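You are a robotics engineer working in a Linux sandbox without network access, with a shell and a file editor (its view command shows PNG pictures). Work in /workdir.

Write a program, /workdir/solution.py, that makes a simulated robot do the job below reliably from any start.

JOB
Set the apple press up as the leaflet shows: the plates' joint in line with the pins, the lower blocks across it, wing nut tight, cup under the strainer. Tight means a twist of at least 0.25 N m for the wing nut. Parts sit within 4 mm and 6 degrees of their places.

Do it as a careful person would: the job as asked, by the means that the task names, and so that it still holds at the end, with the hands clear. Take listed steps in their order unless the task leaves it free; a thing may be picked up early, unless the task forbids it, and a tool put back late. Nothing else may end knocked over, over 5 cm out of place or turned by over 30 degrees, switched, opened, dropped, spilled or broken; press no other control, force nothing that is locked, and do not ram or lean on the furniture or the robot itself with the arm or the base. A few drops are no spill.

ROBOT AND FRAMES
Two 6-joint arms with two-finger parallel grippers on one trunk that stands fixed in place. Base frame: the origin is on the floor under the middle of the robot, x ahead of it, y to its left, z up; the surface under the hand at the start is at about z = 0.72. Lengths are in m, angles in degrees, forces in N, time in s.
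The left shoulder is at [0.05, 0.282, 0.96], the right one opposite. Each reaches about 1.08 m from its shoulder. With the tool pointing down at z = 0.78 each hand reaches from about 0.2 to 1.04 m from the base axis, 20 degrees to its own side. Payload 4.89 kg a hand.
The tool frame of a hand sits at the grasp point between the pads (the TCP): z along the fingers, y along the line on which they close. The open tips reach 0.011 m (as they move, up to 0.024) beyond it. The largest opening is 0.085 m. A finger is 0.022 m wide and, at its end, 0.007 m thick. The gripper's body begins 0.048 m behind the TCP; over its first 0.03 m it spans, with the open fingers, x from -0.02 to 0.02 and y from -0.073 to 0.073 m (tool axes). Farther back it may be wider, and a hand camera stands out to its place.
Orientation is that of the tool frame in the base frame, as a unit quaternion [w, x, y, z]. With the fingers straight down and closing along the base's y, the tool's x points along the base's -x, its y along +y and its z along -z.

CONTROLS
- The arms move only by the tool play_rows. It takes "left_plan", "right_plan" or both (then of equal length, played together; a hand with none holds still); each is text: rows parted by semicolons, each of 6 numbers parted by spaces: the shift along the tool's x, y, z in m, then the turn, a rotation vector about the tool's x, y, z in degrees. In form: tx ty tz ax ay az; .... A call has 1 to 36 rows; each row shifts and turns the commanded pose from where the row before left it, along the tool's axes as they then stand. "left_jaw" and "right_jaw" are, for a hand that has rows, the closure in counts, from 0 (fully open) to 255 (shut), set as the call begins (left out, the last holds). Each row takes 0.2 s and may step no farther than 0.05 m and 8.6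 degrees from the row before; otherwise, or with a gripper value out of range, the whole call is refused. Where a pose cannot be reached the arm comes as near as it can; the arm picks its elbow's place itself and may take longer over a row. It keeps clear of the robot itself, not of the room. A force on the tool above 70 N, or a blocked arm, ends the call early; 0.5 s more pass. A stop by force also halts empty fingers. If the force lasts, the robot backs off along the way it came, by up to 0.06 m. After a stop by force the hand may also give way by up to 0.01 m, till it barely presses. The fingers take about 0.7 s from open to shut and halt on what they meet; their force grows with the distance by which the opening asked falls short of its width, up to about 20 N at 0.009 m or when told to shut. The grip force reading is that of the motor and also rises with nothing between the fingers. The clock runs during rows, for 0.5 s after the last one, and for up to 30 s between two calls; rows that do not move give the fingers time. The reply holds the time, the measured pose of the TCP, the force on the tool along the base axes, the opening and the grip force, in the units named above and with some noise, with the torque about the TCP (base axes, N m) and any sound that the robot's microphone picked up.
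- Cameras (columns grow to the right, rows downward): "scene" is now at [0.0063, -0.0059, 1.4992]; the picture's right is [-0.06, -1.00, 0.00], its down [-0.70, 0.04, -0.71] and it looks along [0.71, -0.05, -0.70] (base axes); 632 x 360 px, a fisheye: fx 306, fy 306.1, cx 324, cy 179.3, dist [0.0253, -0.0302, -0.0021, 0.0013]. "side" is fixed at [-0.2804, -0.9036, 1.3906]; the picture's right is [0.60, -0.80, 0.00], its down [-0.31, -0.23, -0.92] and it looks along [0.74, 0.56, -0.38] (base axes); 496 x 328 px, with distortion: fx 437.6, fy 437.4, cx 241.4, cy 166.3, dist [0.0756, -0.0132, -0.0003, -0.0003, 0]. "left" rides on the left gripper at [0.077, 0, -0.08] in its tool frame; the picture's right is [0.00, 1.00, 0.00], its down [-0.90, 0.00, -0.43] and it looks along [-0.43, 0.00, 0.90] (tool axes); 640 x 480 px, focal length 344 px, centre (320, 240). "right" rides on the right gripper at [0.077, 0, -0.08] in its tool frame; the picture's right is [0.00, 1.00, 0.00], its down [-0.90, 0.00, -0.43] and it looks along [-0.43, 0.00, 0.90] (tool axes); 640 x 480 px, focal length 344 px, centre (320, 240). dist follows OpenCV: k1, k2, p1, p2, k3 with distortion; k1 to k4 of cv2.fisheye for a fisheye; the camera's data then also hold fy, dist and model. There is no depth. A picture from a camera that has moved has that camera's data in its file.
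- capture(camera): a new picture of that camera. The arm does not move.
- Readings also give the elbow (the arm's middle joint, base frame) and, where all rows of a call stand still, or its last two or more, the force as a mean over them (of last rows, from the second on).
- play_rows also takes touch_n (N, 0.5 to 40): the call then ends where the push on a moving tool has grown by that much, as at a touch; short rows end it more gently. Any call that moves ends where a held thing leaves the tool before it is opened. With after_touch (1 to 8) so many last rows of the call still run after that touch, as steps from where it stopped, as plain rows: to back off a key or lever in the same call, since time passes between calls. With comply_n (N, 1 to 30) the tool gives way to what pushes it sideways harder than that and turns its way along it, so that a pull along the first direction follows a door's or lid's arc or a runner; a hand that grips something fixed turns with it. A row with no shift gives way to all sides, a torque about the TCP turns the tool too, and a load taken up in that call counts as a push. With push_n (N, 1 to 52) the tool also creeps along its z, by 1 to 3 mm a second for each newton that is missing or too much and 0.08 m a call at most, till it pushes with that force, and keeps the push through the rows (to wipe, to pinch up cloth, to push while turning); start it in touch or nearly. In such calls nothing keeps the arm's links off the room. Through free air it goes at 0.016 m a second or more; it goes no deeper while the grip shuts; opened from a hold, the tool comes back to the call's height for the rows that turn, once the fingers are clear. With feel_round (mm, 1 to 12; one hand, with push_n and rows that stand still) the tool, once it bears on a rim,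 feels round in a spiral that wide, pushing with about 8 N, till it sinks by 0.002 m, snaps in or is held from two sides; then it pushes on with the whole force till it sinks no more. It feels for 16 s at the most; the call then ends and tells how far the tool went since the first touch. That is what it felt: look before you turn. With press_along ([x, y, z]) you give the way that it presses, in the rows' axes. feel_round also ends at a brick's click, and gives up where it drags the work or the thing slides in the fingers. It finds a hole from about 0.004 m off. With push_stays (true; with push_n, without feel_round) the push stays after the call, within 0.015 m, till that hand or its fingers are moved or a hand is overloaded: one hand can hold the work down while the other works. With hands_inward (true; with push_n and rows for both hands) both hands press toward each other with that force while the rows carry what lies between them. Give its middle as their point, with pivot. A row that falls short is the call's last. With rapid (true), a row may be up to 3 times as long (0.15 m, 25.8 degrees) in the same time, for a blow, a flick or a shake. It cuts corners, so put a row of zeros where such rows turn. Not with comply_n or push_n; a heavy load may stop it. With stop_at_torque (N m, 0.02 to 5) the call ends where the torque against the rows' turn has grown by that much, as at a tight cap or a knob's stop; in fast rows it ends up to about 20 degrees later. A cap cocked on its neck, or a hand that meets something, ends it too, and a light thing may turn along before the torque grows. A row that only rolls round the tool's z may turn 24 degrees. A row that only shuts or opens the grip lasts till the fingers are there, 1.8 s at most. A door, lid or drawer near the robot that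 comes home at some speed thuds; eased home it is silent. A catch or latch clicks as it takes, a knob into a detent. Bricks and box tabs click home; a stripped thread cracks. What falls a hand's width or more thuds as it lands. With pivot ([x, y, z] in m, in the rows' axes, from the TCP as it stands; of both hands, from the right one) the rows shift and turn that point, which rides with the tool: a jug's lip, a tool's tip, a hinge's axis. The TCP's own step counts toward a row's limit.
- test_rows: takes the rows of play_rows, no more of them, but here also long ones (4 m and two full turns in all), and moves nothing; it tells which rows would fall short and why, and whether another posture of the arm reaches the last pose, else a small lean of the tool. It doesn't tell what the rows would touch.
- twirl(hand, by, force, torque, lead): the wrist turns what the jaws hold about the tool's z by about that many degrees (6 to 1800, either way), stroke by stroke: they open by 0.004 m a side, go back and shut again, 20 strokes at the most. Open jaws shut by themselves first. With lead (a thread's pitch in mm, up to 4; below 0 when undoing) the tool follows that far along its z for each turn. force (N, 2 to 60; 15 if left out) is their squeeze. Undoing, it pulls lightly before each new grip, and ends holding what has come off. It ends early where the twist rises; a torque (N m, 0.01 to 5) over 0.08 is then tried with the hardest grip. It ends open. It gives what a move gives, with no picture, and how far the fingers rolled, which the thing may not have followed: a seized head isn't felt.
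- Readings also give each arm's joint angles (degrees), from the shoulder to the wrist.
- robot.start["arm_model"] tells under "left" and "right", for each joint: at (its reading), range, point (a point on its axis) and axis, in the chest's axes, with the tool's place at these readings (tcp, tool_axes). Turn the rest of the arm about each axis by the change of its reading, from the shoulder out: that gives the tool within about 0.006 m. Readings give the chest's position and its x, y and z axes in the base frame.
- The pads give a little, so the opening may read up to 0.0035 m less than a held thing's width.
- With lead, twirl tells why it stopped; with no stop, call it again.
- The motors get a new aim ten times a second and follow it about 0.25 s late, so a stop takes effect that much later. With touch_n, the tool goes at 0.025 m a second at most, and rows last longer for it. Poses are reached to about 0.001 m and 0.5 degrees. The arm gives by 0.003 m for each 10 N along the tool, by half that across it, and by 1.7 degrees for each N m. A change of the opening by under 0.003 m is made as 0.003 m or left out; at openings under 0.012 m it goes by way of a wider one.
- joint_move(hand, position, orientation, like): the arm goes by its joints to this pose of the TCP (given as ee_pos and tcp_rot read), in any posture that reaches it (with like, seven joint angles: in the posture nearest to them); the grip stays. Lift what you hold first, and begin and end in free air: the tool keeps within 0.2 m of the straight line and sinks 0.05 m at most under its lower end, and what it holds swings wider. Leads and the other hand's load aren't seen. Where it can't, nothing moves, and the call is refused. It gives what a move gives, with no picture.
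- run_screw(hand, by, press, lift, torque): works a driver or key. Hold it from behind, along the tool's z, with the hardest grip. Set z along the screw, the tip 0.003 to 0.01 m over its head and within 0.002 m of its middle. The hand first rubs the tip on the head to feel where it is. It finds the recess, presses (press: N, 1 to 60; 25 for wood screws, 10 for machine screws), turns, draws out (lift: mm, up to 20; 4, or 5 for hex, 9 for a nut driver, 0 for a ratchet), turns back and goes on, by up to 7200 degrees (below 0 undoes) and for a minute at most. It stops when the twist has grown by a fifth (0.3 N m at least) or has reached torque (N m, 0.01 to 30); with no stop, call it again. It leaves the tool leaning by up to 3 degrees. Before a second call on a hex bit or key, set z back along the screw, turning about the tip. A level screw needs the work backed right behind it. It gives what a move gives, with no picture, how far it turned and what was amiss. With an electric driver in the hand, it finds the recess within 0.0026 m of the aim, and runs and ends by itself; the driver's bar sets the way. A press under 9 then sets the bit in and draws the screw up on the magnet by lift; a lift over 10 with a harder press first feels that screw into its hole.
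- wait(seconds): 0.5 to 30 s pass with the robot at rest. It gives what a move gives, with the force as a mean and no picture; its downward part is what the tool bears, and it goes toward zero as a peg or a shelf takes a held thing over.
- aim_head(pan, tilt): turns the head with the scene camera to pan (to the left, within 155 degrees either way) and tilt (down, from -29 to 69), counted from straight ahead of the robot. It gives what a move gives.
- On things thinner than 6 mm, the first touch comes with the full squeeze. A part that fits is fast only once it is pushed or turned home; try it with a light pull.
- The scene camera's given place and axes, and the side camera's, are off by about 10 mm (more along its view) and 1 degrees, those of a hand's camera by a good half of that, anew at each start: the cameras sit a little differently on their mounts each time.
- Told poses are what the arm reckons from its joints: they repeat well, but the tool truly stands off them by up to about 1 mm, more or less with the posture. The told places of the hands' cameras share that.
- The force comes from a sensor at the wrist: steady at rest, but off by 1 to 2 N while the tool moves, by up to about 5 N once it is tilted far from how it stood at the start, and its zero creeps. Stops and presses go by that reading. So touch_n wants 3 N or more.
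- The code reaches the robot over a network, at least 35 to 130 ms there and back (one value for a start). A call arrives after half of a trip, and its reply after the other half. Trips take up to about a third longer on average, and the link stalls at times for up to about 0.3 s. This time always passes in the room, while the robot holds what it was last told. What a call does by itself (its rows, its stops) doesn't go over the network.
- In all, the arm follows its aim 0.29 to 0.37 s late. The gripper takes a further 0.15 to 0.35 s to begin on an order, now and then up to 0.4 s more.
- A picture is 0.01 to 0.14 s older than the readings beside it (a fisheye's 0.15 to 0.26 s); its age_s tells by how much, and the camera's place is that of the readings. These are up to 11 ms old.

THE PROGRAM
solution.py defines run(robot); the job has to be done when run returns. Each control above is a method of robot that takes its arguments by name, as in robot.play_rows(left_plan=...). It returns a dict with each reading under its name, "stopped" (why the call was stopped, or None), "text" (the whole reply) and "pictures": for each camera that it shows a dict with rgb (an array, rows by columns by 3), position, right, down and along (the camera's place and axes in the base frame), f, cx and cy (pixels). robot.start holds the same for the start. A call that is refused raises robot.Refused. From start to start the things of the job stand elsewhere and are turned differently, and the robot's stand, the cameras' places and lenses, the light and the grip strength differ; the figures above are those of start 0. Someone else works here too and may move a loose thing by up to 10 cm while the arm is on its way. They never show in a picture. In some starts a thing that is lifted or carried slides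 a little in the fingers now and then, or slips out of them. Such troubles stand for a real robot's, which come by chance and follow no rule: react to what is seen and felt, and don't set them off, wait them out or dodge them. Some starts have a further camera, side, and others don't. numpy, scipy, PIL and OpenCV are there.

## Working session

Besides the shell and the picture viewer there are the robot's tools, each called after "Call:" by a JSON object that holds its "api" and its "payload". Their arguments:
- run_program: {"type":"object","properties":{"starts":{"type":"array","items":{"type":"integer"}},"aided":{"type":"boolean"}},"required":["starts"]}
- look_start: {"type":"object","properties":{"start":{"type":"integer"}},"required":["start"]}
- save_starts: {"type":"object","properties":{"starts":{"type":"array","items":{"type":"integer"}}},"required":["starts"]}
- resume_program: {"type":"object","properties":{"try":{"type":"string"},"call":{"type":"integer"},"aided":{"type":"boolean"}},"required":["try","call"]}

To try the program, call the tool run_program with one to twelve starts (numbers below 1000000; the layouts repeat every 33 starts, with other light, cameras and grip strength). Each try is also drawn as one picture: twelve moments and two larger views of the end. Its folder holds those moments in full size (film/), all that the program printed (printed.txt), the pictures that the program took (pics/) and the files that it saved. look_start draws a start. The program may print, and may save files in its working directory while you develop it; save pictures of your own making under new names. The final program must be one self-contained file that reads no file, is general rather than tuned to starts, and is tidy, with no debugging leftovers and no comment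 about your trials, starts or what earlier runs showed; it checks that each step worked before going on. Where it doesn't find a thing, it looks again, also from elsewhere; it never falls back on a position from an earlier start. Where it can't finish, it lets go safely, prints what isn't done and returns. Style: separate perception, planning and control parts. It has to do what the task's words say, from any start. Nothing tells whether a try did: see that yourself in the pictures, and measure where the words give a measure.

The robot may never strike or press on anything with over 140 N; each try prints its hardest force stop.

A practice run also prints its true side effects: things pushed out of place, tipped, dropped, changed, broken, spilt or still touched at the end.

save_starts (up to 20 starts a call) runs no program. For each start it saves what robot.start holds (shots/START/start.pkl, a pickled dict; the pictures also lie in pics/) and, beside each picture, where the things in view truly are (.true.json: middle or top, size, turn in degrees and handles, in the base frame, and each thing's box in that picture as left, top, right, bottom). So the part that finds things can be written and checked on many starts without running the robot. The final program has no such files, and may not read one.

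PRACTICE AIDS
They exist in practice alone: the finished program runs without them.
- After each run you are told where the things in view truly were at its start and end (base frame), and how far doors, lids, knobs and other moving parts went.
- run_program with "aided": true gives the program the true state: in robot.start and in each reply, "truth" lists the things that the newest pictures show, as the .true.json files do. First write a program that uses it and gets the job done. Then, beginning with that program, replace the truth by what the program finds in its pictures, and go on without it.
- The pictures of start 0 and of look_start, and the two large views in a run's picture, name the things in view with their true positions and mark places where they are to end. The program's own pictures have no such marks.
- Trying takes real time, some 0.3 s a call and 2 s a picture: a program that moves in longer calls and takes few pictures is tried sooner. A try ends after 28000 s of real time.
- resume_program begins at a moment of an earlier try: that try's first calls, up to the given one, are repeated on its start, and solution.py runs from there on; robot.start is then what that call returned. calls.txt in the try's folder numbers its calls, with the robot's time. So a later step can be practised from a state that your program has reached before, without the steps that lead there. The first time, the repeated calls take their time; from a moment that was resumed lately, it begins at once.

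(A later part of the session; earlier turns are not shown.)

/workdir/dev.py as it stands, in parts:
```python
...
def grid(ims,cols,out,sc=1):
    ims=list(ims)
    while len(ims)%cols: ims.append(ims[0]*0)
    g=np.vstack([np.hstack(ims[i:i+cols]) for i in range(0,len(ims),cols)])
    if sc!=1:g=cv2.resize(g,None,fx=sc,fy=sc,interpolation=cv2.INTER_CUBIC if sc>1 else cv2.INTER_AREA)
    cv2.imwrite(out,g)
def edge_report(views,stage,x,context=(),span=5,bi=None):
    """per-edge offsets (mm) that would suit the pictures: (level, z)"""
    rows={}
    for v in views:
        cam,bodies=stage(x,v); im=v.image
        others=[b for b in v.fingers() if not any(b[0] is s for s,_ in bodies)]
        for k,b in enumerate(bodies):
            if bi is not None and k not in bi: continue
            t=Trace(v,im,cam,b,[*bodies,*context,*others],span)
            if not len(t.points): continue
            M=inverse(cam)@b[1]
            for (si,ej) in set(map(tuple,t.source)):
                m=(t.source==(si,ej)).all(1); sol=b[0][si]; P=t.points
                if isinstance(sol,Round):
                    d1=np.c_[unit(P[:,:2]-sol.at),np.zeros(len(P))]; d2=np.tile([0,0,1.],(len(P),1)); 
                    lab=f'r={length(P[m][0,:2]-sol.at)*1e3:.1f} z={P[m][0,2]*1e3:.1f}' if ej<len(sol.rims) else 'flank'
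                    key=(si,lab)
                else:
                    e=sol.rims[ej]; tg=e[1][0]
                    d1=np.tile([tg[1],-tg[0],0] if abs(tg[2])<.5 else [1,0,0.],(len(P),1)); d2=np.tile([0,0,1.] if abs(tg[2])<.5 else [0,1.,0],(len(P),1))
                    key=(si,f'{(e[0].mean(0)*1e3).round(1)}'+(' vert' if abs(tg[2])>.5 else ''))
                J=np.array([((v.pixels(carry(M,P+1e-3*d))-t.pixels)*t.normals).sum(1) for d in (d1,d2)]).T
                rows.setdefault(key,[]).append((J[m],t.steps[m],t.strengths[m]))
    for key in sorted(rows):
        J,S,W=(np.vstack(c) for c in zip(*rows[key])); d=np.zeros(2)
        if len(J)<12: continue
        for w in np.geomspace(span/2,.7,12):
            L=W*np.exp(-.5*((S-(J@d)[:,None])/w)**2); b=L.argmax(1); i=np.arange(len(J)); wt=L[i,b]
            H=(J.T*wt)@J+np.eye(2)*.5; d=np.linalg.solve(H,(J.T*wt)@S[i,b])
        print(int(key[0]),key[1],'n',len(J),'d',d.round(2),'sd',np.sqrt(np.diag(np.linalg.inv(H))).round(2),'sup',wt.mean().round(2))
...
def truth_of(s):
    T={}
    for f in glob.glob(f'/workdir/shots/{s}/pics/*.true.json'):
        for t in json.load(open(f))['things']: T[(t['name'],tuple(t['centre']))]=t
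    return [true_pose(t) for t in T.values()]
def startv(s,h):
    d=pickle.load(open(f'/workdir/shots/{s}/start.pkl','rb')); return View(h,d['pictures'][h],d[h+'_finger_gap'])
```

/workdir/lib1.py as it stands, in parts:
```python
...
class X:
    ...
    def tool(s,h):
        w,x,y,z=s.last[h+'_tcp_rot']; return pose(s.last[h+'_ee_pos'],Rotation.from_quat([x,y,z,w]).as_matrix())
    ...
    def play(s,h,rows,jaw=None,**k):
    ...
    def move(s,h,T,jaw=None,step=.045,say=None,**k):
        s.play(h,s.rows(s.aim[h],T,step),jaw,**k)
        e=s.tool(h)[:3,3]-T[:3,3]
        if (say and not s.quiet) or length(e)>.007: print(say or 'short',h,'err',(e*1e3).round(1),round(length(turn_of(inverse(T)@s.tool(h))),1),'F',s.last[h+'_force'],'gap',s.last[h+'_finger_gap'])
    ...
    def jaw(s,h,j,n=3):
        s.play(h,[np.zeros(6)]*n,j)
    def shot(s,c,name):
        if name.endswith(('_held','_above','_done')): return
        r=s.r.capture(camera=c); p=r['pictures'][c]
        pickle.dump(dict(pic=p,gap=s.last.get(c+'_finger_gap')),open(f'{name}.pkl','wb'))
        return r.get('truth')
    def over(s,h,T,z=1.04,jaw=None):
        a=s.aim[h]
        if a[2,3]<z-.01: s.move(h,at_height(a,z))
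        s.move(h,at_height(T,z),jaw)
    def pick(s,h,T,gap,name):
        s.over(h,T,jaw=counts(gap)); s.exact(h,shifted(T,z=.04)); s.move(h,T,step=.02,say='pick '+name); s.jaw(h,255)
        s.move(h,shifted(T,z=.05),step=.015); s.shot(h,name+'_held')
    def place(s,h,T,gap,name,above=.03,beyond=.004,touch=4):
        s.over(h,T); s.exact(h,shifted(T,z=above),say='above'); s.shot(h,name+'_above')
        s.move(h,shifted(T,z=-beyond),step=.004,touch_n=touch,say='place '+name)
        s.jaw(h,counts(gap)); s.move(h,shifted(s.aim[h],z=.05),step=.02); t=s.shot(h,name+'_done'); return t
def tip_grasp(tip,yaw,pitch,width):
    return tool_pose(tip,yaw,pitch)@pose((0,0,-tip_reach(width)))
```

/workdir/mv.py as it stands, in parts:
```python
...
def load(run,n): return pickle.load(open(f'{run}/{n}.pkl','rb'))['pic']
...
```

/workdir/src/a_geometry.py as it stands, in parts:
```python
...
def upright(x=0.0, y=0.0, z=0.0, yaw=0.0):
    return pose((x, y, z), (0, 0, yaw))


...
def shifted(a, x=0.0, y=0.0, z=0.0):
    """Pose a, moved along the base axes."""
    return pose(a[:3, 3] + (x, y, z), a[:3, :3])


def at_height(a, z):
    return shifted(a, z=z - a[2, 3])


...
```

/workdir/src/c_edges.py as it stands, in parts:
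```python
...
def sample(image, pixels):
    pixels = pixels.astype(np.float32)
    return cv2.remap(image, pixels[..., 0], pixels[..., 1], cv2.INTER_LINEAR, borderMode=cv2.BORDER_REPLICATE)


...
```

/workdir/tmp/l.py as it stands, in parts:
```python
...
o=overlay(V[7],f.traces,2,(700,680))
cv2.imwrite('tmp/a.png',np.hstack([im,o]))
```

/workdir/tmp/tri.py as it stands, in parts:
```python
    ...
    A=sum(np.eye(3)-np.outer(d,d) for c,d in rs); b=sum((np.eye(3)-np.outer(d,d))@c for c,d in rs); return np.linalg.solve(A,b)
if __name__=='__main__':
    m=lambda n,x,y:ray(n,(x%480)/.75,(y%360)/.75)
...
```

Call:
{"api": "resume_program", "payload": {"try": "014_start1", "call": 177, "aided": true}}

```text
start 1: the program ran to its end; ended at 337 s after 11 calls; force stops 0; side effects: none; picture: runs/015_start1/film.png
truly, at the start (base frame, m): basket pin middle [0.546, 0.425, 0.757], turned -111.0 degrees; basket pin middle [0.59, 0.408, 0.757], turned -111.0 degrees; half plate middle [0.655, 0.228, 0.736], turned 6.0 degrees; half plate middle [0.733, 0.363, 0.736], turned 4.0 degrees; oak block middle [0.676, -0.429, 0.731], turned -12.0 degrees; oak block middle [0.452, -0.094, 0.731], turned 102.0 degrees; oak block middle [0.661, -0.521, 0.731], turned 64.0 degrees; oak block middle [0.733, -0.314, 0.731], turned 118.0 degrees; iron pressure disc middle [0.484, 0.302, 0.729], turned -109.0 degrees; brass washer middle [0.686, -0.189, 0.724], turned 84.0 degrees; little strainer middle [0.64, -0.297, 0.73], turned 166.0 degrees; green enamel cup middle [0.52, -0.344, 0.744], turned -136.0 degrees; wing nut middle [0.486, 0.013, 0.735], turned -32.0 degrees; leaflet middle [0.942, -0.366, 0.853], turned -86.0 degrees; pin holder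 middle [0.568, 0.416, 0.737], turned -21.0 degrees
truly, at the end (base frame, m): basket pin middle [0.687, -0.04, 0.858], turned -150.0 degrees; basket pin middle [0.687, 0.132, 0.858], turned -174.0 degrees; half plate middle [0.655, 0.045, 0.881], turned 89.0 degrees; half plate middle [0.72, 0.045, 0.881], turned -90.0 degrees; oak block middle [0.687, 0.078, 0.89], turned 0.0 degrees; oak block middle [0.687, 0.013, 0.89], turned 0.0 degrees; oak block middle [0.72, 0.046, 0.912], turned 90.0 degrees; oak block middle [0.654, 0.046, 0.912], turned 90.0 degrees; iron pressure disc middle [0.687, 0.046, 0.932], turned -108.0 degrees; brass washer middle [0.687, 0.045, 0.945], turned 24.0 degrees; little strainer middle [0.64, -0.297, 0.73], turned 166.0 degrees; green enamel cup middle [0.52, -0.344, 0.744], turned -136.0 degrees; wing nut middle [0.687, 0.045, 0.975], turned -169.0 degrees; pin holder middle [0.568, 0.416, 0.737], turned -21.0 degrees
start [0.687, 0.0448, 0.9923] F [0.3, -2.9, -2.6] T [-0.02, 0.14, 0.0] j6 -3.2 gap 0.0319
turn [0.6871, 0.0449, 0.9919] F [2.5, -2.4, 3.0] T [-0.11, 0.14, 0.04] j6 76.8 gap 0.0319
turn [0.6872, 0.045, 0.9912] F [2.8, -2.2, 0.4] T [-0.07, 0.02, 0.03] j6 156.7 gap 0.0319
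[([0.687, 0.045, 0.976], -129.0, 0)]
regrip [0.6874, 0.0449, 0.9901] F [2.9, -1.1, 0.2] T [-0.12, 0.07, 0.0] j6 -23.0 gap 0.0319
{'stopped': None, 'time_s': 336.5, 'head pan, tilt': [4.2, 55.4], 'fingers rolled': 360.0, 'strokes': 4}
_pos: [0.6871, 0.045, 0.9888]
right_tcp_rot: [-0.002, -0.425, 0.905, -0.006]
right_force: [0.3, 0.1, -0.3]
right_mean force: [0.26, 0.3, -0.35]
right_wrist_torque: [-0.01, 0.07, -0.01]
right_finger_gap: 0.0485
right_grip_force: 0.1
right_joint angles: [26.9, 41.5, 0.0, 55.4, 96.6, 90.6, -23.4]
right_elbow: [0.3081, -0.2871, 1.2779]
chest position: [0.0002, -0.0002, 0.9601]
chest axes: [[1.0, 0.0, 0.0], [0.0, 1.0, 0.0], [0.0, 0.0, 1.0]]
head pan, tilt: [4.2, 55.4]
fingers rolled: 360.0
strokes: 4
twirl [0.6871, 0.045, 0.9888] F [0.3, 0.1, -0.3] T [-0.01, 0.07, -0.01] j6 -23.4 gap 0.0485
[([0.687, 0.045, 0.975], -169.0, 0)]
```

```bash
cd /workdir; cat > solution.py <<'EOF'
import sys; sys.path.insert(0,'/workdir')
from lib1 import *
def nut(t): return [(a['centre'],a['yaw'],a['tilt']) for a in (t or []) if a['name']=='wing nut']
def run(robot):
    x=X(robot); h='right'; x.last=robot.wait(seconds=.5)
    def say(s): print(s,x.last[h+'_ee_pos'],'F',x.last[h+'_force'],'T',x.last[h+'_wrist_torque'],'j6',x.last[h+'_joint angles'][6],'gap',x.last[h+'_finger_gap'],(x.last['stopped'] or '')[:100])
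    say('start'); roll=lambda a,n:[np.array([0,0,0,0,0,a/n])]*n
    x.play(h,roll(160,8),push_n=4); say('turn')
    for i in range(8):
        x.jaw(h,80); T=x.tool(h); x.move(h,shifted(T,z=.03)); x.play(h,roll(-180,9)); 
        x.move(h,at_height(x.aim[h],T[2,3]),step=.01); x.jaw(h,255)
        x.play(h,roll(180,9),push_n=3,stop_at_torque=.15); say('turn')
        if x.last['stopped']: break
    else:
      for i in range(8):
        x.jaw(h,80); T=x.tool(h); x.move(h,shifted(T,z=.03)); x.play(h,roll(-180,9)); 
        x.move(h,at_height(x.aim[h],T[2,3]),step=.01); x.jaw(h,255)
        x.play(h,roll(180,9),push_n=3,stop_at_torque=.15); say('turn')
        if x.last['stopped']: break
    print(nut(x.shot(h,'b')))
    for i in range(8):
        x.play(h,roll(4,2)+roll(0,2)); say('more')
    print(nut(x.shot(h,'b')))
    x.jaw(h,80); say('open')
EOF
```

```text
(no output)
```

Call:
{"api": "resume_program", "payload": {"try": "014_start1", "call": 177, "aided": true}}

```text
start 1: the program crashed; ended at 387 s after 50 calls; force stops 0; side effects: none; picture: runs/016_start1/film.png
truly, at the start (base frame, m): basket pin middle [0.546, 0.425, 0.757], turned -111.0 degrees; basket pin middle [0.59, 0.408, 0.757], turned -111.0 degrees; half plate middle [0.655, 0.228, 0.736], turned 6.0 degrees; half plate middle [0.733, 0.363, 0.736], turned 4.0 degrees; oak block middle [0.676, -0.429, 0.731], turned -12.0 degrees; oak block middle [0.452, -0.094, 0.731], turned 102.0 degrees; oak block middle [0.661, -0.521, 0.731], turned 64.0 degrees; oak block middle [0.733, -0.314, 0.731], turned 118.0 degrees; iron pressure disc middle [0.484, 0.302, 0.729], turned -109.0 degrees; brass washer middle [0.686, -0.189, 0.724], turned 84.0 degrees; little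 strainer middle [0.64, -0.297, 0.73], turned 166.0 degrees; green enamel cup middle [0.52, -0.344, 0.744], turned -136.0 degrees; wing nut middle [0.486, 0.013, 0.735], turned -32.0 degrees; leaflet middle [0.942, -0.366, 0.853], turned -86.0 degrees; pin holder middle [0.568, 0.416, 0.737], turned -21.0 degrees
truly, at the end (base frame, m): basket pin middle [0.687, -0.04, 0.858], turned -150.0 degrees; basket pin middle [0.687, 0.132, 0.858], turned -174.0 degrees; half plate middle [0.655, 0.045, 0.881], turned 89.0 degrees; half plate middle [0.72, 0.045, 0.881], turned -90.0 degrees; oak block middle [0.687, 0.078, 0.89], turned 0.0 degrees; oak block middle [0.687, 0.013, 0.89], turned 0.0 degrees; oak block middle [0.72, 0.046, 0.912], turned 90.0 degrees; oak block middle [0.654, 0.046, 0.912], turned 90.0 degrees; iron pressure disc middle [0.687, 0.046, 0.932], turned -108.0 degrees; brass washer middle [0.687, 0.045, 0.945], turned 24.0 degrees; little strainer middle [0.64, -0.297, 0.73], turned 166.0 degrees; green enamel cup middle [0.52, -0.344, 0.744], turned -136.0 degrees; wing nut middle [0.687, 0.045, 0.968], turned -40.0 degrees; pin holder middle [0.568, 0.416, 0.737], turned -21.0 degrees
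start [0.687, 0.0448, 0.9923] F [0.3, -2.9, -2.6] T [-0.02, 0.14, 0.0] j6 -3.2 gap 0.0319 
turn [0.6874, 0.045, 0.9914] F [2.4, -2.8, 0.7] T [0.01, 0.11, 0.04] j6 156.7 gap 0.0319 
turn [0.6873, 0.0447, 0.9885] F [3.8, -0.3, 1.7] T [0.05, 0.08, 0.05] j6 156.5 gap 0.0319 
turn [0.6869, 0.0447, 0.9853] F [5.4, -3.6, 3.3] T [0.0, 0.17, 0.03] j6 157.2 gap 0.0319 
turn [0.6873, 0.0448, 0.9829] F [5.0, -3.6, 1.3] T [-0.01, 0.07, 0.04] j6 157.2 gap 0.0319 
turn [0.6869, 0.0448, 0.9812] F [6.1, -2.9, 1.5] T [-0.08, 0.15, 0.04] j6 157.2 gap 0.0319 
turn [0.6874, 0.0453, 0.9792] F [5.5, -1.6, 1.5] T [0.01, 0.03, 0.05] j6 157.1 gap 0.0319 
turn [0.6874, 0.0452, 0.9773] F [5.7, -1.6, 3.5] T [0.02, 0.14, 0.04] j6 157.2 gap 0.0319 
turn [0.6874, 0.0452, 0.9742] F [6.0, 1.6, 2.6] T [-0.06, -0.01, 0.03] j6 157.3 gap 0.0317 
short right err [-2.3  0.9 15.9] 0.4 F [-2.0, -3.3, 32.4] gap 0.0876
   STOP stopped in row 9 (right hand): the held thing left the tool; the commanded pose is now the measured one
Traceback (most recent call last):
  File "solution.py", line 12, in run
    x.play(h,roll(180,9),push_n=3,stop_at_torque=.15); say('turn')
    ~~~~~~^^^^^^^^^^^^^^^^^^^^^^^^^^^^^^^^^^^^^^^^^^^
  File "/workdir/lib1.py", line 25, in play
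    if 'left the tool' in s.last['stopped']: raise Lost()
                                             ^^^^^^^^^^^^
lib1.Lost
```

```bash
cd /workdir; cat runs/016_start1/printed.txt | cut -c1-200
```

```text
start [0.687, 0.0448, 0.9923] F [0.3, -2.9, -2.6] T [-0.02, 0.14, 0.0] j6 -3.2 gap 0.0319 
turn [0.6874, 0.045, 0.9914] F [2.4, -2.8, 0.7] T [0.01, 0.11, 0.04] j6 156.7 gap 0.0319 
turn [0.6873, 0.0447, 0.9885] F [3.8, -0.3, 1.7] T [0.05, 0.08, 0.05] j6 156.5 gap 0.0319 
turn [0.6869, 0.0447, 0.9853] F [5.4, -3.6, 3.3] T [0.0, 0.17, 0.03] j6 157.2 gap 0.0319 
turn [0.6873, 0.0448, 0.9829] F [5.0, -3.6, 1.3] T [-0.01, 0.07, 0.04] j6 157.2 gap 0.0319 
turn [0.6869, 0.0448, 0.9812] F [6.1, -2.9, 1.5] T [-0.08, 0.15, 0.04] j6 157.2 gap 0.0319 
turn [0.6874, 0.0453, 0.9792] F [5.5, -1.6, 1.5] T [0.01, 0.03, 0.05] j6 157.1 gap 0.0319 
turn [0.6874, 0.0452, 0.9773] F [5.7, -1.6, 3.5] T [0.02, 0.14, 0.04] j6 157.2 gap 0.0319 
turn [0.6874, 0.0452, 0.9742] F [6.0, 1.6, 2.6] T [-0.06, -0.01, 0.03] j6 157.3 gap 0.0317 
short right err [-2.3  0.9 15.9] 0.4 F [-2.0, -3.3, 32.4] gap 0.0876
   STOP stopped in row 9 (right hand): the held thing left the tool; the commanded pose is now the measured one
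Traceback (most recent call last):
  File "solution.py", line 12, in run
    x.play(h,roll(180,9),push_n=3,stop_at_torque=.15); say('turn')
    ~~~~~~^^^^^^^^^^^^^^^^^^^^^^^^^^^^^^^^^^^^^^^^^^^
  File "/workdir/lib1.py", line 25, in play
    if 'left the tool' in s.last['stopped']: raise Lost()
                                             ^^^^^^^^^^^^
lib1.Lost
```

```bash
cd /workdir; cat > solution.py <<'EOF'
import sys; sys.path.insert(0,'/workdir')
from lib1 import *
def nut(t): return [(a['centre'],a['foot_top_z'],a['yaw']) for a in (t or []) if a['name']=='wing nut']
def run(robot):
    x=X(robot); h='right'; x.last=robot.wait(seconds=.5); x.quiet=True
    def say(s): print(s,x.last[h+'_ee_pos'],'F',x.last[h+'_force'],'T',x.last[h+'_wrist_torque'][2],'j6',x.last[h+'_joint angles'][6],'gap',x.last[h+'_finger_gap'],(x.last['stopped'] or '')[:100])
    say('start'); roll=lambda a,n:[np.array([0,0,0,0,0,a/n])]*n
    dz=lambda d:[np.array([0,0,d,0,0,0])]
    x.play(h,dz(.001)+roll(160,8)); say('turn')
    for i in range(14):
        x.jaw(h,80); x.play(h,dz(-.03)+dz(0)+roll(-180,8)+dz(0)+dz(.015)+dz(.015)); x.jaw(h,255)
        x.play(h,dz(.001)+roll(180,9),stop_at_torque=.15); say('turn')
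        if x.last['stopped']: break
        if i%4==0: print(nut(x.shot(h,'b')))
    print(nut(x.shot(h,'b')))
    for i in range(8):
        x.play(h,roll(4,2)+roll(0,2)); say('more')
    print(nut(x.shot(h,'b')))
    x.jaw(h,80); say('open')
    P=upright(.6867,.0454,.72,-90)
    rel=tip_grasp((0,0,.0135),0,15,.043)
    x.pick(h,upright(.640,-.297,.72,60)@rel,.06,'strainer'); x.quiet=False
    x.place(h,P@upright(.143,0,.068,160)@rel,.052,'strainer',above=.03)
    rel=tip_grasp((0,0,.024),0,45,.054)
    x.pick(h,upright(.520,-.344,.72,60)@rel,.075,'cup'); x.shot(h,'cup1')
    G=P@upright(.143,0,.010,165)@rel; A=P@upright(.143,0,.013,165)@upright(-.075,0,0)@rel
    x.over(h,A,z=.9); x.move(h,A); x.shot(h,'cup2'); x.move(h,shifted(G,z=.003),step=.01,touch_n=5,say='in'); x.move(h,shifted(G,z=-.003),step=.003,touch_n=4,say='down'); x.jaw(h,60);x.shot(h,'cup3')
    x.move(h,A,step=.02); x.shot(h,'cup4')
EOF
```

```text
(no output)
```

Call:
{"api": "resume_program", "payload": {"try": "014_start1", "call": 177, "aided": true}}

```text
start 1: the program ran to its end; ended at 481 s after 99 calls; force stops 0; side effects: none; picture: runs/017_start1/film.png
truly, at the start (base frame, m): basket pin middle [0.546, 0.425, 0.757], turned -111.0 degrees; basket pin middle [0.59, 0.408, 0.757], turned -111.0 degrees; half plate middle [0.655, 0.228, 0.736], turned 6.0 degrees; half plate middle [0.733, 0.363, 0.736], turned 4.0 degrees; oak block middle [0.676, -0.429, 0.731], turned -12.0 degrees; oak block middle [0.452, -0.094, 0.731], turned 102.0 degrees; oak block middle [0.661, -0.521, 0.731], turned 64.0 degrees; oak block middle [0.733, -0.314, 0.731], turned 118.0 degrees; iron pressure disc middle [0.484, 0.302, 0.729], turned -109.0 degrees; brass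 washer middle [0.686, -0.189, 0.724], turned 84.0 degrees; little strainer middle [0.64, -0.297, 0.73], turned 166.0 degrees; green enamel cup middle [0.52, -0.344, 0.744], turned -136.0 degrees; wing nut middle [0.486, 0.013, 0.735], turned -32.0 degrees; leaflet middle [0.942, -0.366, 0.853], turned -86.0 degrees; pin holder middle [0.568, 0.416, 0.737], turned -21.0 degrees
truly, at the end (base frame, m): basket pin middle [0.687, -0.04, 0.858], turned -150.0 degrees; basket pin middle [0.687, 0.132, 0.858], turned -174.0 degrees; half plate middle [0.655, 0.045, 0.881], turned 89.0 degrees; half plate middle [0.72, 0.045, 0.881], turned -90.0 degrees; oak block middle [0.687, 0.078, 0.89], turned 0.0 degrees; oak block middle [0.687, 0.013, 0.89], turned 0.0 degrees; oak block middle [0.72, 0.046, 0.912], turned 90.0 degrees; oak block middle [0.654, 0.046, 0.912], turned 90.0 degrees; iron pressure disc middle [0.688, 0.045, 0.932], turned -108.0 degrees; brass washer middle [0.687, 0.045, 0.945], turned 24.0 degrees; little strainer middle [0.687, -0.098, 0.799], turned 175.0 degrees; green enamel cup middle [0.685, -0.099, 0.756], turned -121.0 degrees; wing nut middle [0.687, 0.045, 0.965], turned -1.0 degrees; leaflet middle [0.942, -0.366, 0.853], turned -86.0 degrees; pin holder middle [0.568, 0.416, 0.737], turned -21.0 degrees
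6 -3.2 gap 0.0319 
turn [0.6875, 0.0449, 0.9915] F [2.9, -2.2, -0.9] T 0.03 j6 156.7 gap 0.0319 
turn [0.6871, 0.0446, 0.9904] F [-0.1, -2.9, -0.4] T 0.02 j6 156.6 gap 0.0319 
[([0.687, 0.045, 0.975], [0.96, 0.99], 51.0)]
turn [0.6869, 0.0445, 0.9891] F [0.5, -2.9, 0.6] T 0.04 j6 156.6 gap 0.0319 
turn [0.6869, 0.0448, 0.9883] F [4.0, -2.0, -0.1] T 0.04 j6 156.7 gap 0.0319 
turn [0.6871, 0.0448, 0.9873] F [0.5, -2.6, 0.1] T 0.04 j6 156.6 gap 0.0319 
turn [0.6871, 0.0445, 0.9861] F [-0.2, -2.5, 0.1] T 0.05 j6 156.5 gap 0.0319 
[([0.687, 0.045, 0.971], [0.956, 0.986], 53.0)]
turn [0.6869, 0.0446, 0.985] F [0.0, -2.9, 0.0] T 0.04 j6 156.5 gap 0.0319 
turn [0.687, 0.0447, 0.9846] F [4.8, -2.3, 0.2] T 0.05 j6 156.6 gap 0.0319 
turn [0.687, 0.0446, 0.9834] F [0.9, -2.3, -0.1] T 0.03 j6 156.8 gap 0.0319 
turn [0.6871, 0.0448, 0.9823] F [3.5, -2.1, 0.0] T 0.04 j6 156.8 gap 0.0319 
[([0.687, 0.045, 0.967], [0.952, 0.982], 53.0)]
turn [0.687, 0.0448, 0.9809] F [3.5, -2.4, 0.4] T 0.04 j6 156.8 gap 0.0319 
turn [0.687, 0.0447, 0.98] F [0.0, -3.2, 0.0] T 0.04 j6 156.7 gap 0.0319 
   STOP stopped in row 5 (right hand): the torque grew by the amount asked; the commanded pose is now the measured one
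turn [0.686, 0.0448, 0.9796] F [-1.4, -0.7, 0.4] T -0.12 j6 22.0 gap 0.0295 stopped in row 5 (right hand): the torque grew by the amount asked; the commanded pose is now the me
[([0.687, 0.045, 0.965], [0.95, 0.98], 26.0)]
more [0.6862, 0.0449, 0.9796] F [-2.0, -1.8, 0.1] T 0.12 j6 25.4 gap 0.0295 
more [0.6863, 0.045, 0.9796] F [-2.2, -1.1, 0.2] T 0.13 j6 29.3 gap 0.0295 
more [0.6863, 0.045, 0.9795] F [-1.9, -1.4, -0.2] T 0.17 j6 33.5 gap 0.0295 
more [0.6863, 0.0451, 0.9795] F [-2.5, -1.5, 0.2] T 0.2 j6 37.3 gap 0.0295 
more [0.6863, 0.0451, 0.9795] F [-3.0, -1.0, 0.1] T 0.27 j6 41.6 gap 0.0295 
more [0.6864, 0.0451, 0.9795] F [0.2, 0.1, 0.9] T 0.27 j6 45.2 gap 0.0295 
more [0.6865, 0.0451, 0.9795] F [0.4, -0.6, 0.4] T 0.37 j6 49.0 gap 0.0295 
more [0.6869, 0.045, 0.9796] F [1.8, -0.2, 0.3] T 0.43 j6 53.0 gap 0.03 
[([0.687, 0.045, 0.965], [0.95, 0.98], -1.0)]
open [0.6869, 0.045, 0.9795] F [0.8, -0.5, 0.1] T 0.0 j6 53.6 gap 0.0588 
above right err [ 0.9 -0.4  0.7] 0.2 F [0.7, -0.4, -0.7] gap 0.0415
place strainer right err [ 0.6 -0.6  5.3] 0.2 F [0.3, -0.4, 0.4] gap 0.0415
pick cup right err [-0.3  0.2  0. ] 0.3 F [0.8, -1.5, -1.2] gap 0.0749
in right err [-1.1 -1.1  0.4] 0.1 F [0.9, -1.3, -1.6] gap 0.0545
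down right err [-1.3 -1.   5.1] 0.2 F [0.9, -1.7, -1.2] gap 0.0545
```

```bash
cd /workdir; cat runs/017_start1/printed.txt | cut -c1-200 | head -24
```

```text
start [0.687, 0.0448, 0.9923] F [0.3, -2.9, -2.6] T 0.0 j6 -3.2 gap 0.0319 
turn [0.6875, 0.0449, 0.9915] F [2.9, -2.2, -0.9] T 0.03 j6 156.7 gap 0.0319 
turn [0.6871, 0.0446, 0.9904] F [-0.1, -2.9, -0.4] T 0.02 j6 156.6 gap 0.0319 
[([0.687, 0.045, 0.975], [0.96, 0.99], 51.0)]
turn [0.6869, 0.0445, 0.9891] F [0.5, -2.9, 0.6] T 0.04 j6 156.6 gap 0.0319 
turn [0.6869, 0.0448, 0.9883] F [4.0, -2.0, -0.1] T 0.04 j6 156.7 gap 0.0319 
turn [0.6871, 0.0448, 0.9873] F [0.5, -2.6, 0.1] T 0.04 j6 156.6 gap 0.0319 
turn [0.6871, 0.0445, 0.9861] F [-0.2, -2.5, 0.1] T 0.05 j6 156.5 gap 0.0319 
[([0.687, 0.045, 0.971], [0.956, 0.986], 53.0)]
turn [0.6869, 0.0446, 0.985] F [0.0, -2.9, 0.0] T 0.04 j6 156.5 gap 0.0319 
turn [0.687, 0.0447, 0.9846] F [4.8, -2.3, 0.2] T 0.05 j6 156.6 gap 0.0319 
turn [0.687, 0.0446, 0.9834] F [0.9, -2.3, -0.1] T 0.03 j6 156.8 gap 0.0319 
turn [0.6871, 0.0448, 0.9823] F [3.5, -2.1, 0.0] T 0.04 j6 156.8 gap 0.0319 
[([0.687, 0.045, 0.967], [0.952, 0.982], 53.0)]
turn [0.687, 0.0448, 0.9809] F [3.5, -2.4, 0.4] T 0.04 j6 156.8 gap 0.0319 
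turn [0.687, 0.0447, 0.98] F [0.0, -3.2, 0.0] T 0.04 j6 156.7 gap 0.0319 
   STOP stopped in row 5 (right hand): the torque grew by the amount asked; the commanded pose is now the measured one
turn [0.686, 0.0448, 0.9796] F [-1.4, -0.7, 0.4] T -0.12 j6 22.0 gap 0.0295 stopped in row 5 (right hand): the torque grew by the amount asked; the commanded pose is now the me
[([0.687, 0.045, 0.965], [0.95, 0.98], 26.0)]
more [0.6862, 0.0449, 0.9796] F [-2.0, -1.8, 0.1] T 0.12 j6 25.4 gap 0.0295 
more [0.6863, 0.045, 0.9796] F [-2.2, -1.1, 0.2] T 0.13 j6 29.3 gap 0.0295 
more [0.6863, 0.045, 0.9795] F [-1.9, -1.4, -0.2] T 0.17 j6 33.5 gap 0.0295 
more [0.6863, 0.0451, 0.9795] F [-2.5, -1.5, 0.2] T 0.2 j6 37.3 gap 0.0295 
more [0.6863, 0.0451, 0.9795] F [-3.0, -1.0, 0.1] T 0.27 j6 41.6 gap 0.0295 
```

```bash
cd /workdir; cat > tmp/rect.py <<'EOF'
import sys; sys.path.insert(0,'/workdir')
from dev import *
def scene_px(p,P):
    R=np.array([p['right'],p['down'],p['along']]); q=(P-np.array(p['position']))@R.T
    r=np.hypot(q[...,0],q[...,1]); th=np.arctan2(r,q[...,2]); k=p['dist']
    td=th*(1+k[0]*th**2+k[1]*th**4+k[2]*th**6+k[3]*th**8)
    return np.stack([p['f']*td*q[...,0]/r+p['cx']-.5,p['fy']*td*q[...,1]/r+p['cy']-.5],-1)
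if __name__=='__main__':
  ims=[]
  for s in map(int,sys.argv[1:]):
    d=pickle.load(open(f'shots/{s}/start.pkl','rb')); p=d['pictures']['scene']
    xs=np.arange(1.5,.1,-.004); ys=np.arange(1.0,-1.0,-.004)
    P=np.stack([*np.meshgrid(xs,ys,indexing='ij'),np.full((len(xs),len(ys)),.72)],-1)
    im=np.ascontiguousarray(sample(p['rgb'],scene_px(p,P))[:,:,::-1])
    for g in np.arange(-1,1.6,.2):
        for h in np.arange(-1,1.6,.2): cv2.circle(im,(int((1-h)/.004),int((1.5-g)/.004)),1,(0,0,255),-1)
    cv2.circle(im,(250,int((1.5-.6)/.004)),3,(255,0,0),-1)
    cv2.putText(im,str(s),(5,20),0,.7,(0,255,255),2); ims.append(im)
  grid(ims,3,'tmp/a.png')
EOF
python tmp/rect.py 0 1 5 12 20 22 26 27 29 && python - <<'EOF'
import sys; sys.path.insert(0,'/workdir')
from dev import *
A={}
for s in range(33):
    for k,T in truth_of(s): A.setdefault(k,[]).append((*T[:2,3],s))
for k,v in A.items():
    v=np.array(v); print(k,len(v),v[:,:2].min(0),v[:,:2].max(0),v[v[:,1].argmax(),2])
EOF
```

```text
pin 62 [0.497 0.165] [0.881 0.547] 20.0
plate 66 [ 0.40618371 -0.15025783] [1.0598906  0.73127065] 22.0
block 132 [ 0.452 -0.712] [1.019 0.369] 22.0
disc 33 [ 0.454 -0.018] [1.042 0.837] 22.0
washer 33 [ 0.441 -0.592] [0.973 0.562] 22.0
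strainer 33 [ 0.507 -0.581] [0.948 0.213] 22.0
cup 33 [ 0.498 -0.528] [0.986 0.292] 22.0
nut 33 [ 0.485 -0.642] [0.941 0.367] 22.0
leaflet 1 [ 0.942 -0.366] [ 0.942 -0.366] 1.0
holder 15 [0.521 0.179] [0.736 0.537] 20.0
```

View /workdir/tmp/a.png

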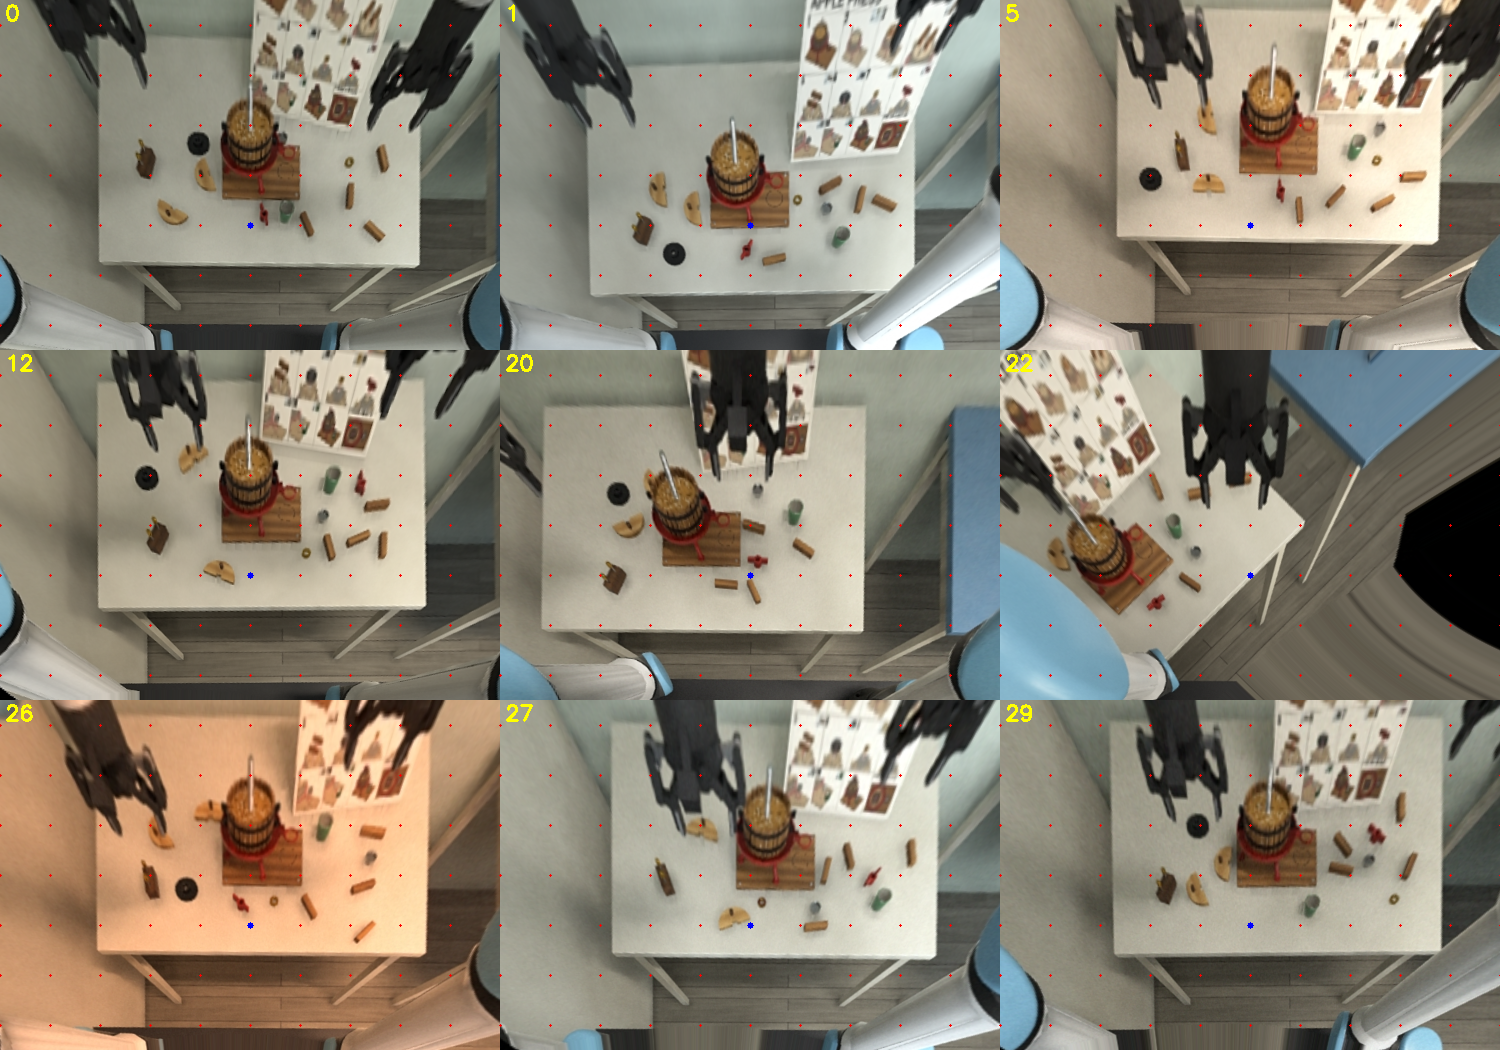

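```bash
cd /workdir; cat tmp/l.py | head -40; python - <<'EOF'
import sys; sys.path.insert(0,'/workdir')
from dev import *
d=pickle.load(open('shots/1/start.pkl','rb')); print({k:(v if k!='rgb' else v.shape) for k,v in d['pictures']['scene'].items()}); print(d.keys()); print(d['arm_model']['left'].keys(), d['arm_model']['left']['range'])
EOF
```

```text
exec(open('/workdir/dev.py').read())
M=pickle.load(open('tmp/mount2.pkl','rb')); m=mount_pose(M['right'][:6])
V=[loadv('004_start1',n,'right',m) for n in 'all l0 l2 l6 l8'.split()]+[loadv('006_start1',n,'right',m) for n in ('rightj0','right2','right10','right1')]
L=upright(.942,-.366,.72,-86)
S=[box('steel',(-.21,.21),(0,.32),(-.002,0),.008)]
def face(x): return L@pose((x[0]/1e3,x[1]/1e3,x[2]/1e3),(0,0,x[4]))@pose((0,0,0),(x[3],0,0))
def st(x,v): return v.camera,[(S,face(x))]
f=fit_edges(V,st,[0,-96,2,55,0],[3,5,3,3,1],[20,8,4,3]);print(f.values,f.support); edge_report(V,st,f.values,span=8)
a,b=np.meshgrid(np.arange(-220,220,.5)/1e3,np.arange(330,-10,-.5)/1e3); v=V[0]
im=sample(v.rgb,v.pixels(carry(inverse(v.camera)@face(f.values),np.stack([a,b,a*0],-1))))[:,:,::-1].copy()
for k in range(-200,220,50): cv2.line(im,((k+220)*2,660),((k+220)*2,680),(0,255,255),1); cv2.putText(im,str(k),((k+220)*2,675),0,.45,(0,0,255))
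for k in range(0,330,50): cv2.line(im,(0,(330-k)*2),(30,(330-k)*2),(0,255,255),1); cv2.putText(im,str(k),(0,(330-k)*2),0,.45,(0,0,255))
o=overlay(V[7],f.traces,2,(700,680))
cv2.imwrite('tmp/a.png',np.hstack([im,o]))
{'position': array([-0.006 ,  0.006 ,  1.4827]), 'right': array([ 0.0738, -0.9973,  0.    ]), 'down': array([-0.821 , -0.0608, -0.5676]), 'along': array([ 0.5661,  0.0419, -0.8233]), 'f': 306.0, 'cx': 324.0, 'cy': 179.3, 'fy': 306.1, 'dist': array([ 0.0253, -0.0302, -0.0021,  0.0013]), 'model': 'fisheye', 'age_s': 0.205, 'rgb': (360, 632, 3)}
dict_keys(['stopped', 'text', 'time_s', 'left_ee_pos', 'left_tcp_rot', 'left_force', 'left_wrist_torque', 'left_finger_gap', 'left_grip_force', 'left_joint angles', 'left_elbow', 'right_ee_pos', 'right_tcp_rot', 'right_force', 'right_wrist_torque', 'right_finger_gap', 'right_grip_force', 'right_joint angles', 'right_elbow', 'chest position', 'chest axes', 'head pan, tilt', 'pictures', 'arm_model'])
dict_keys(['at', 'range', 'point', 'axis', 'slides', 'tcp', 'tool_axes']) [[-170.0, 170.0], [-95.0, 112.0], [0.0, 0.0], [2.0, 164.0], [-66.0, 273.0], [-170.0, 170.0], [-175.0, 175.0]]
```

```bash
cd /workdir; python tmp/l.py | head -3; ls -la tmp/a.png
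```

```text
[  3.69990718 -93.28931608  -0.87895394  59.86128784  -0.47228383] 0.6333089194601557
0 [  0. 320.   0.] n 86 d [ 0.03 -0.05] sd [0.47 1.34] sup 0.19
0 [-0.  0.  0.] n 272 d [-3.06  5.6 ] sd [0.3  0.54] sup 0.84
-rw-r--r-- 1 agent agent 1378106 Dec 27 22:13 tmp/a.png
```

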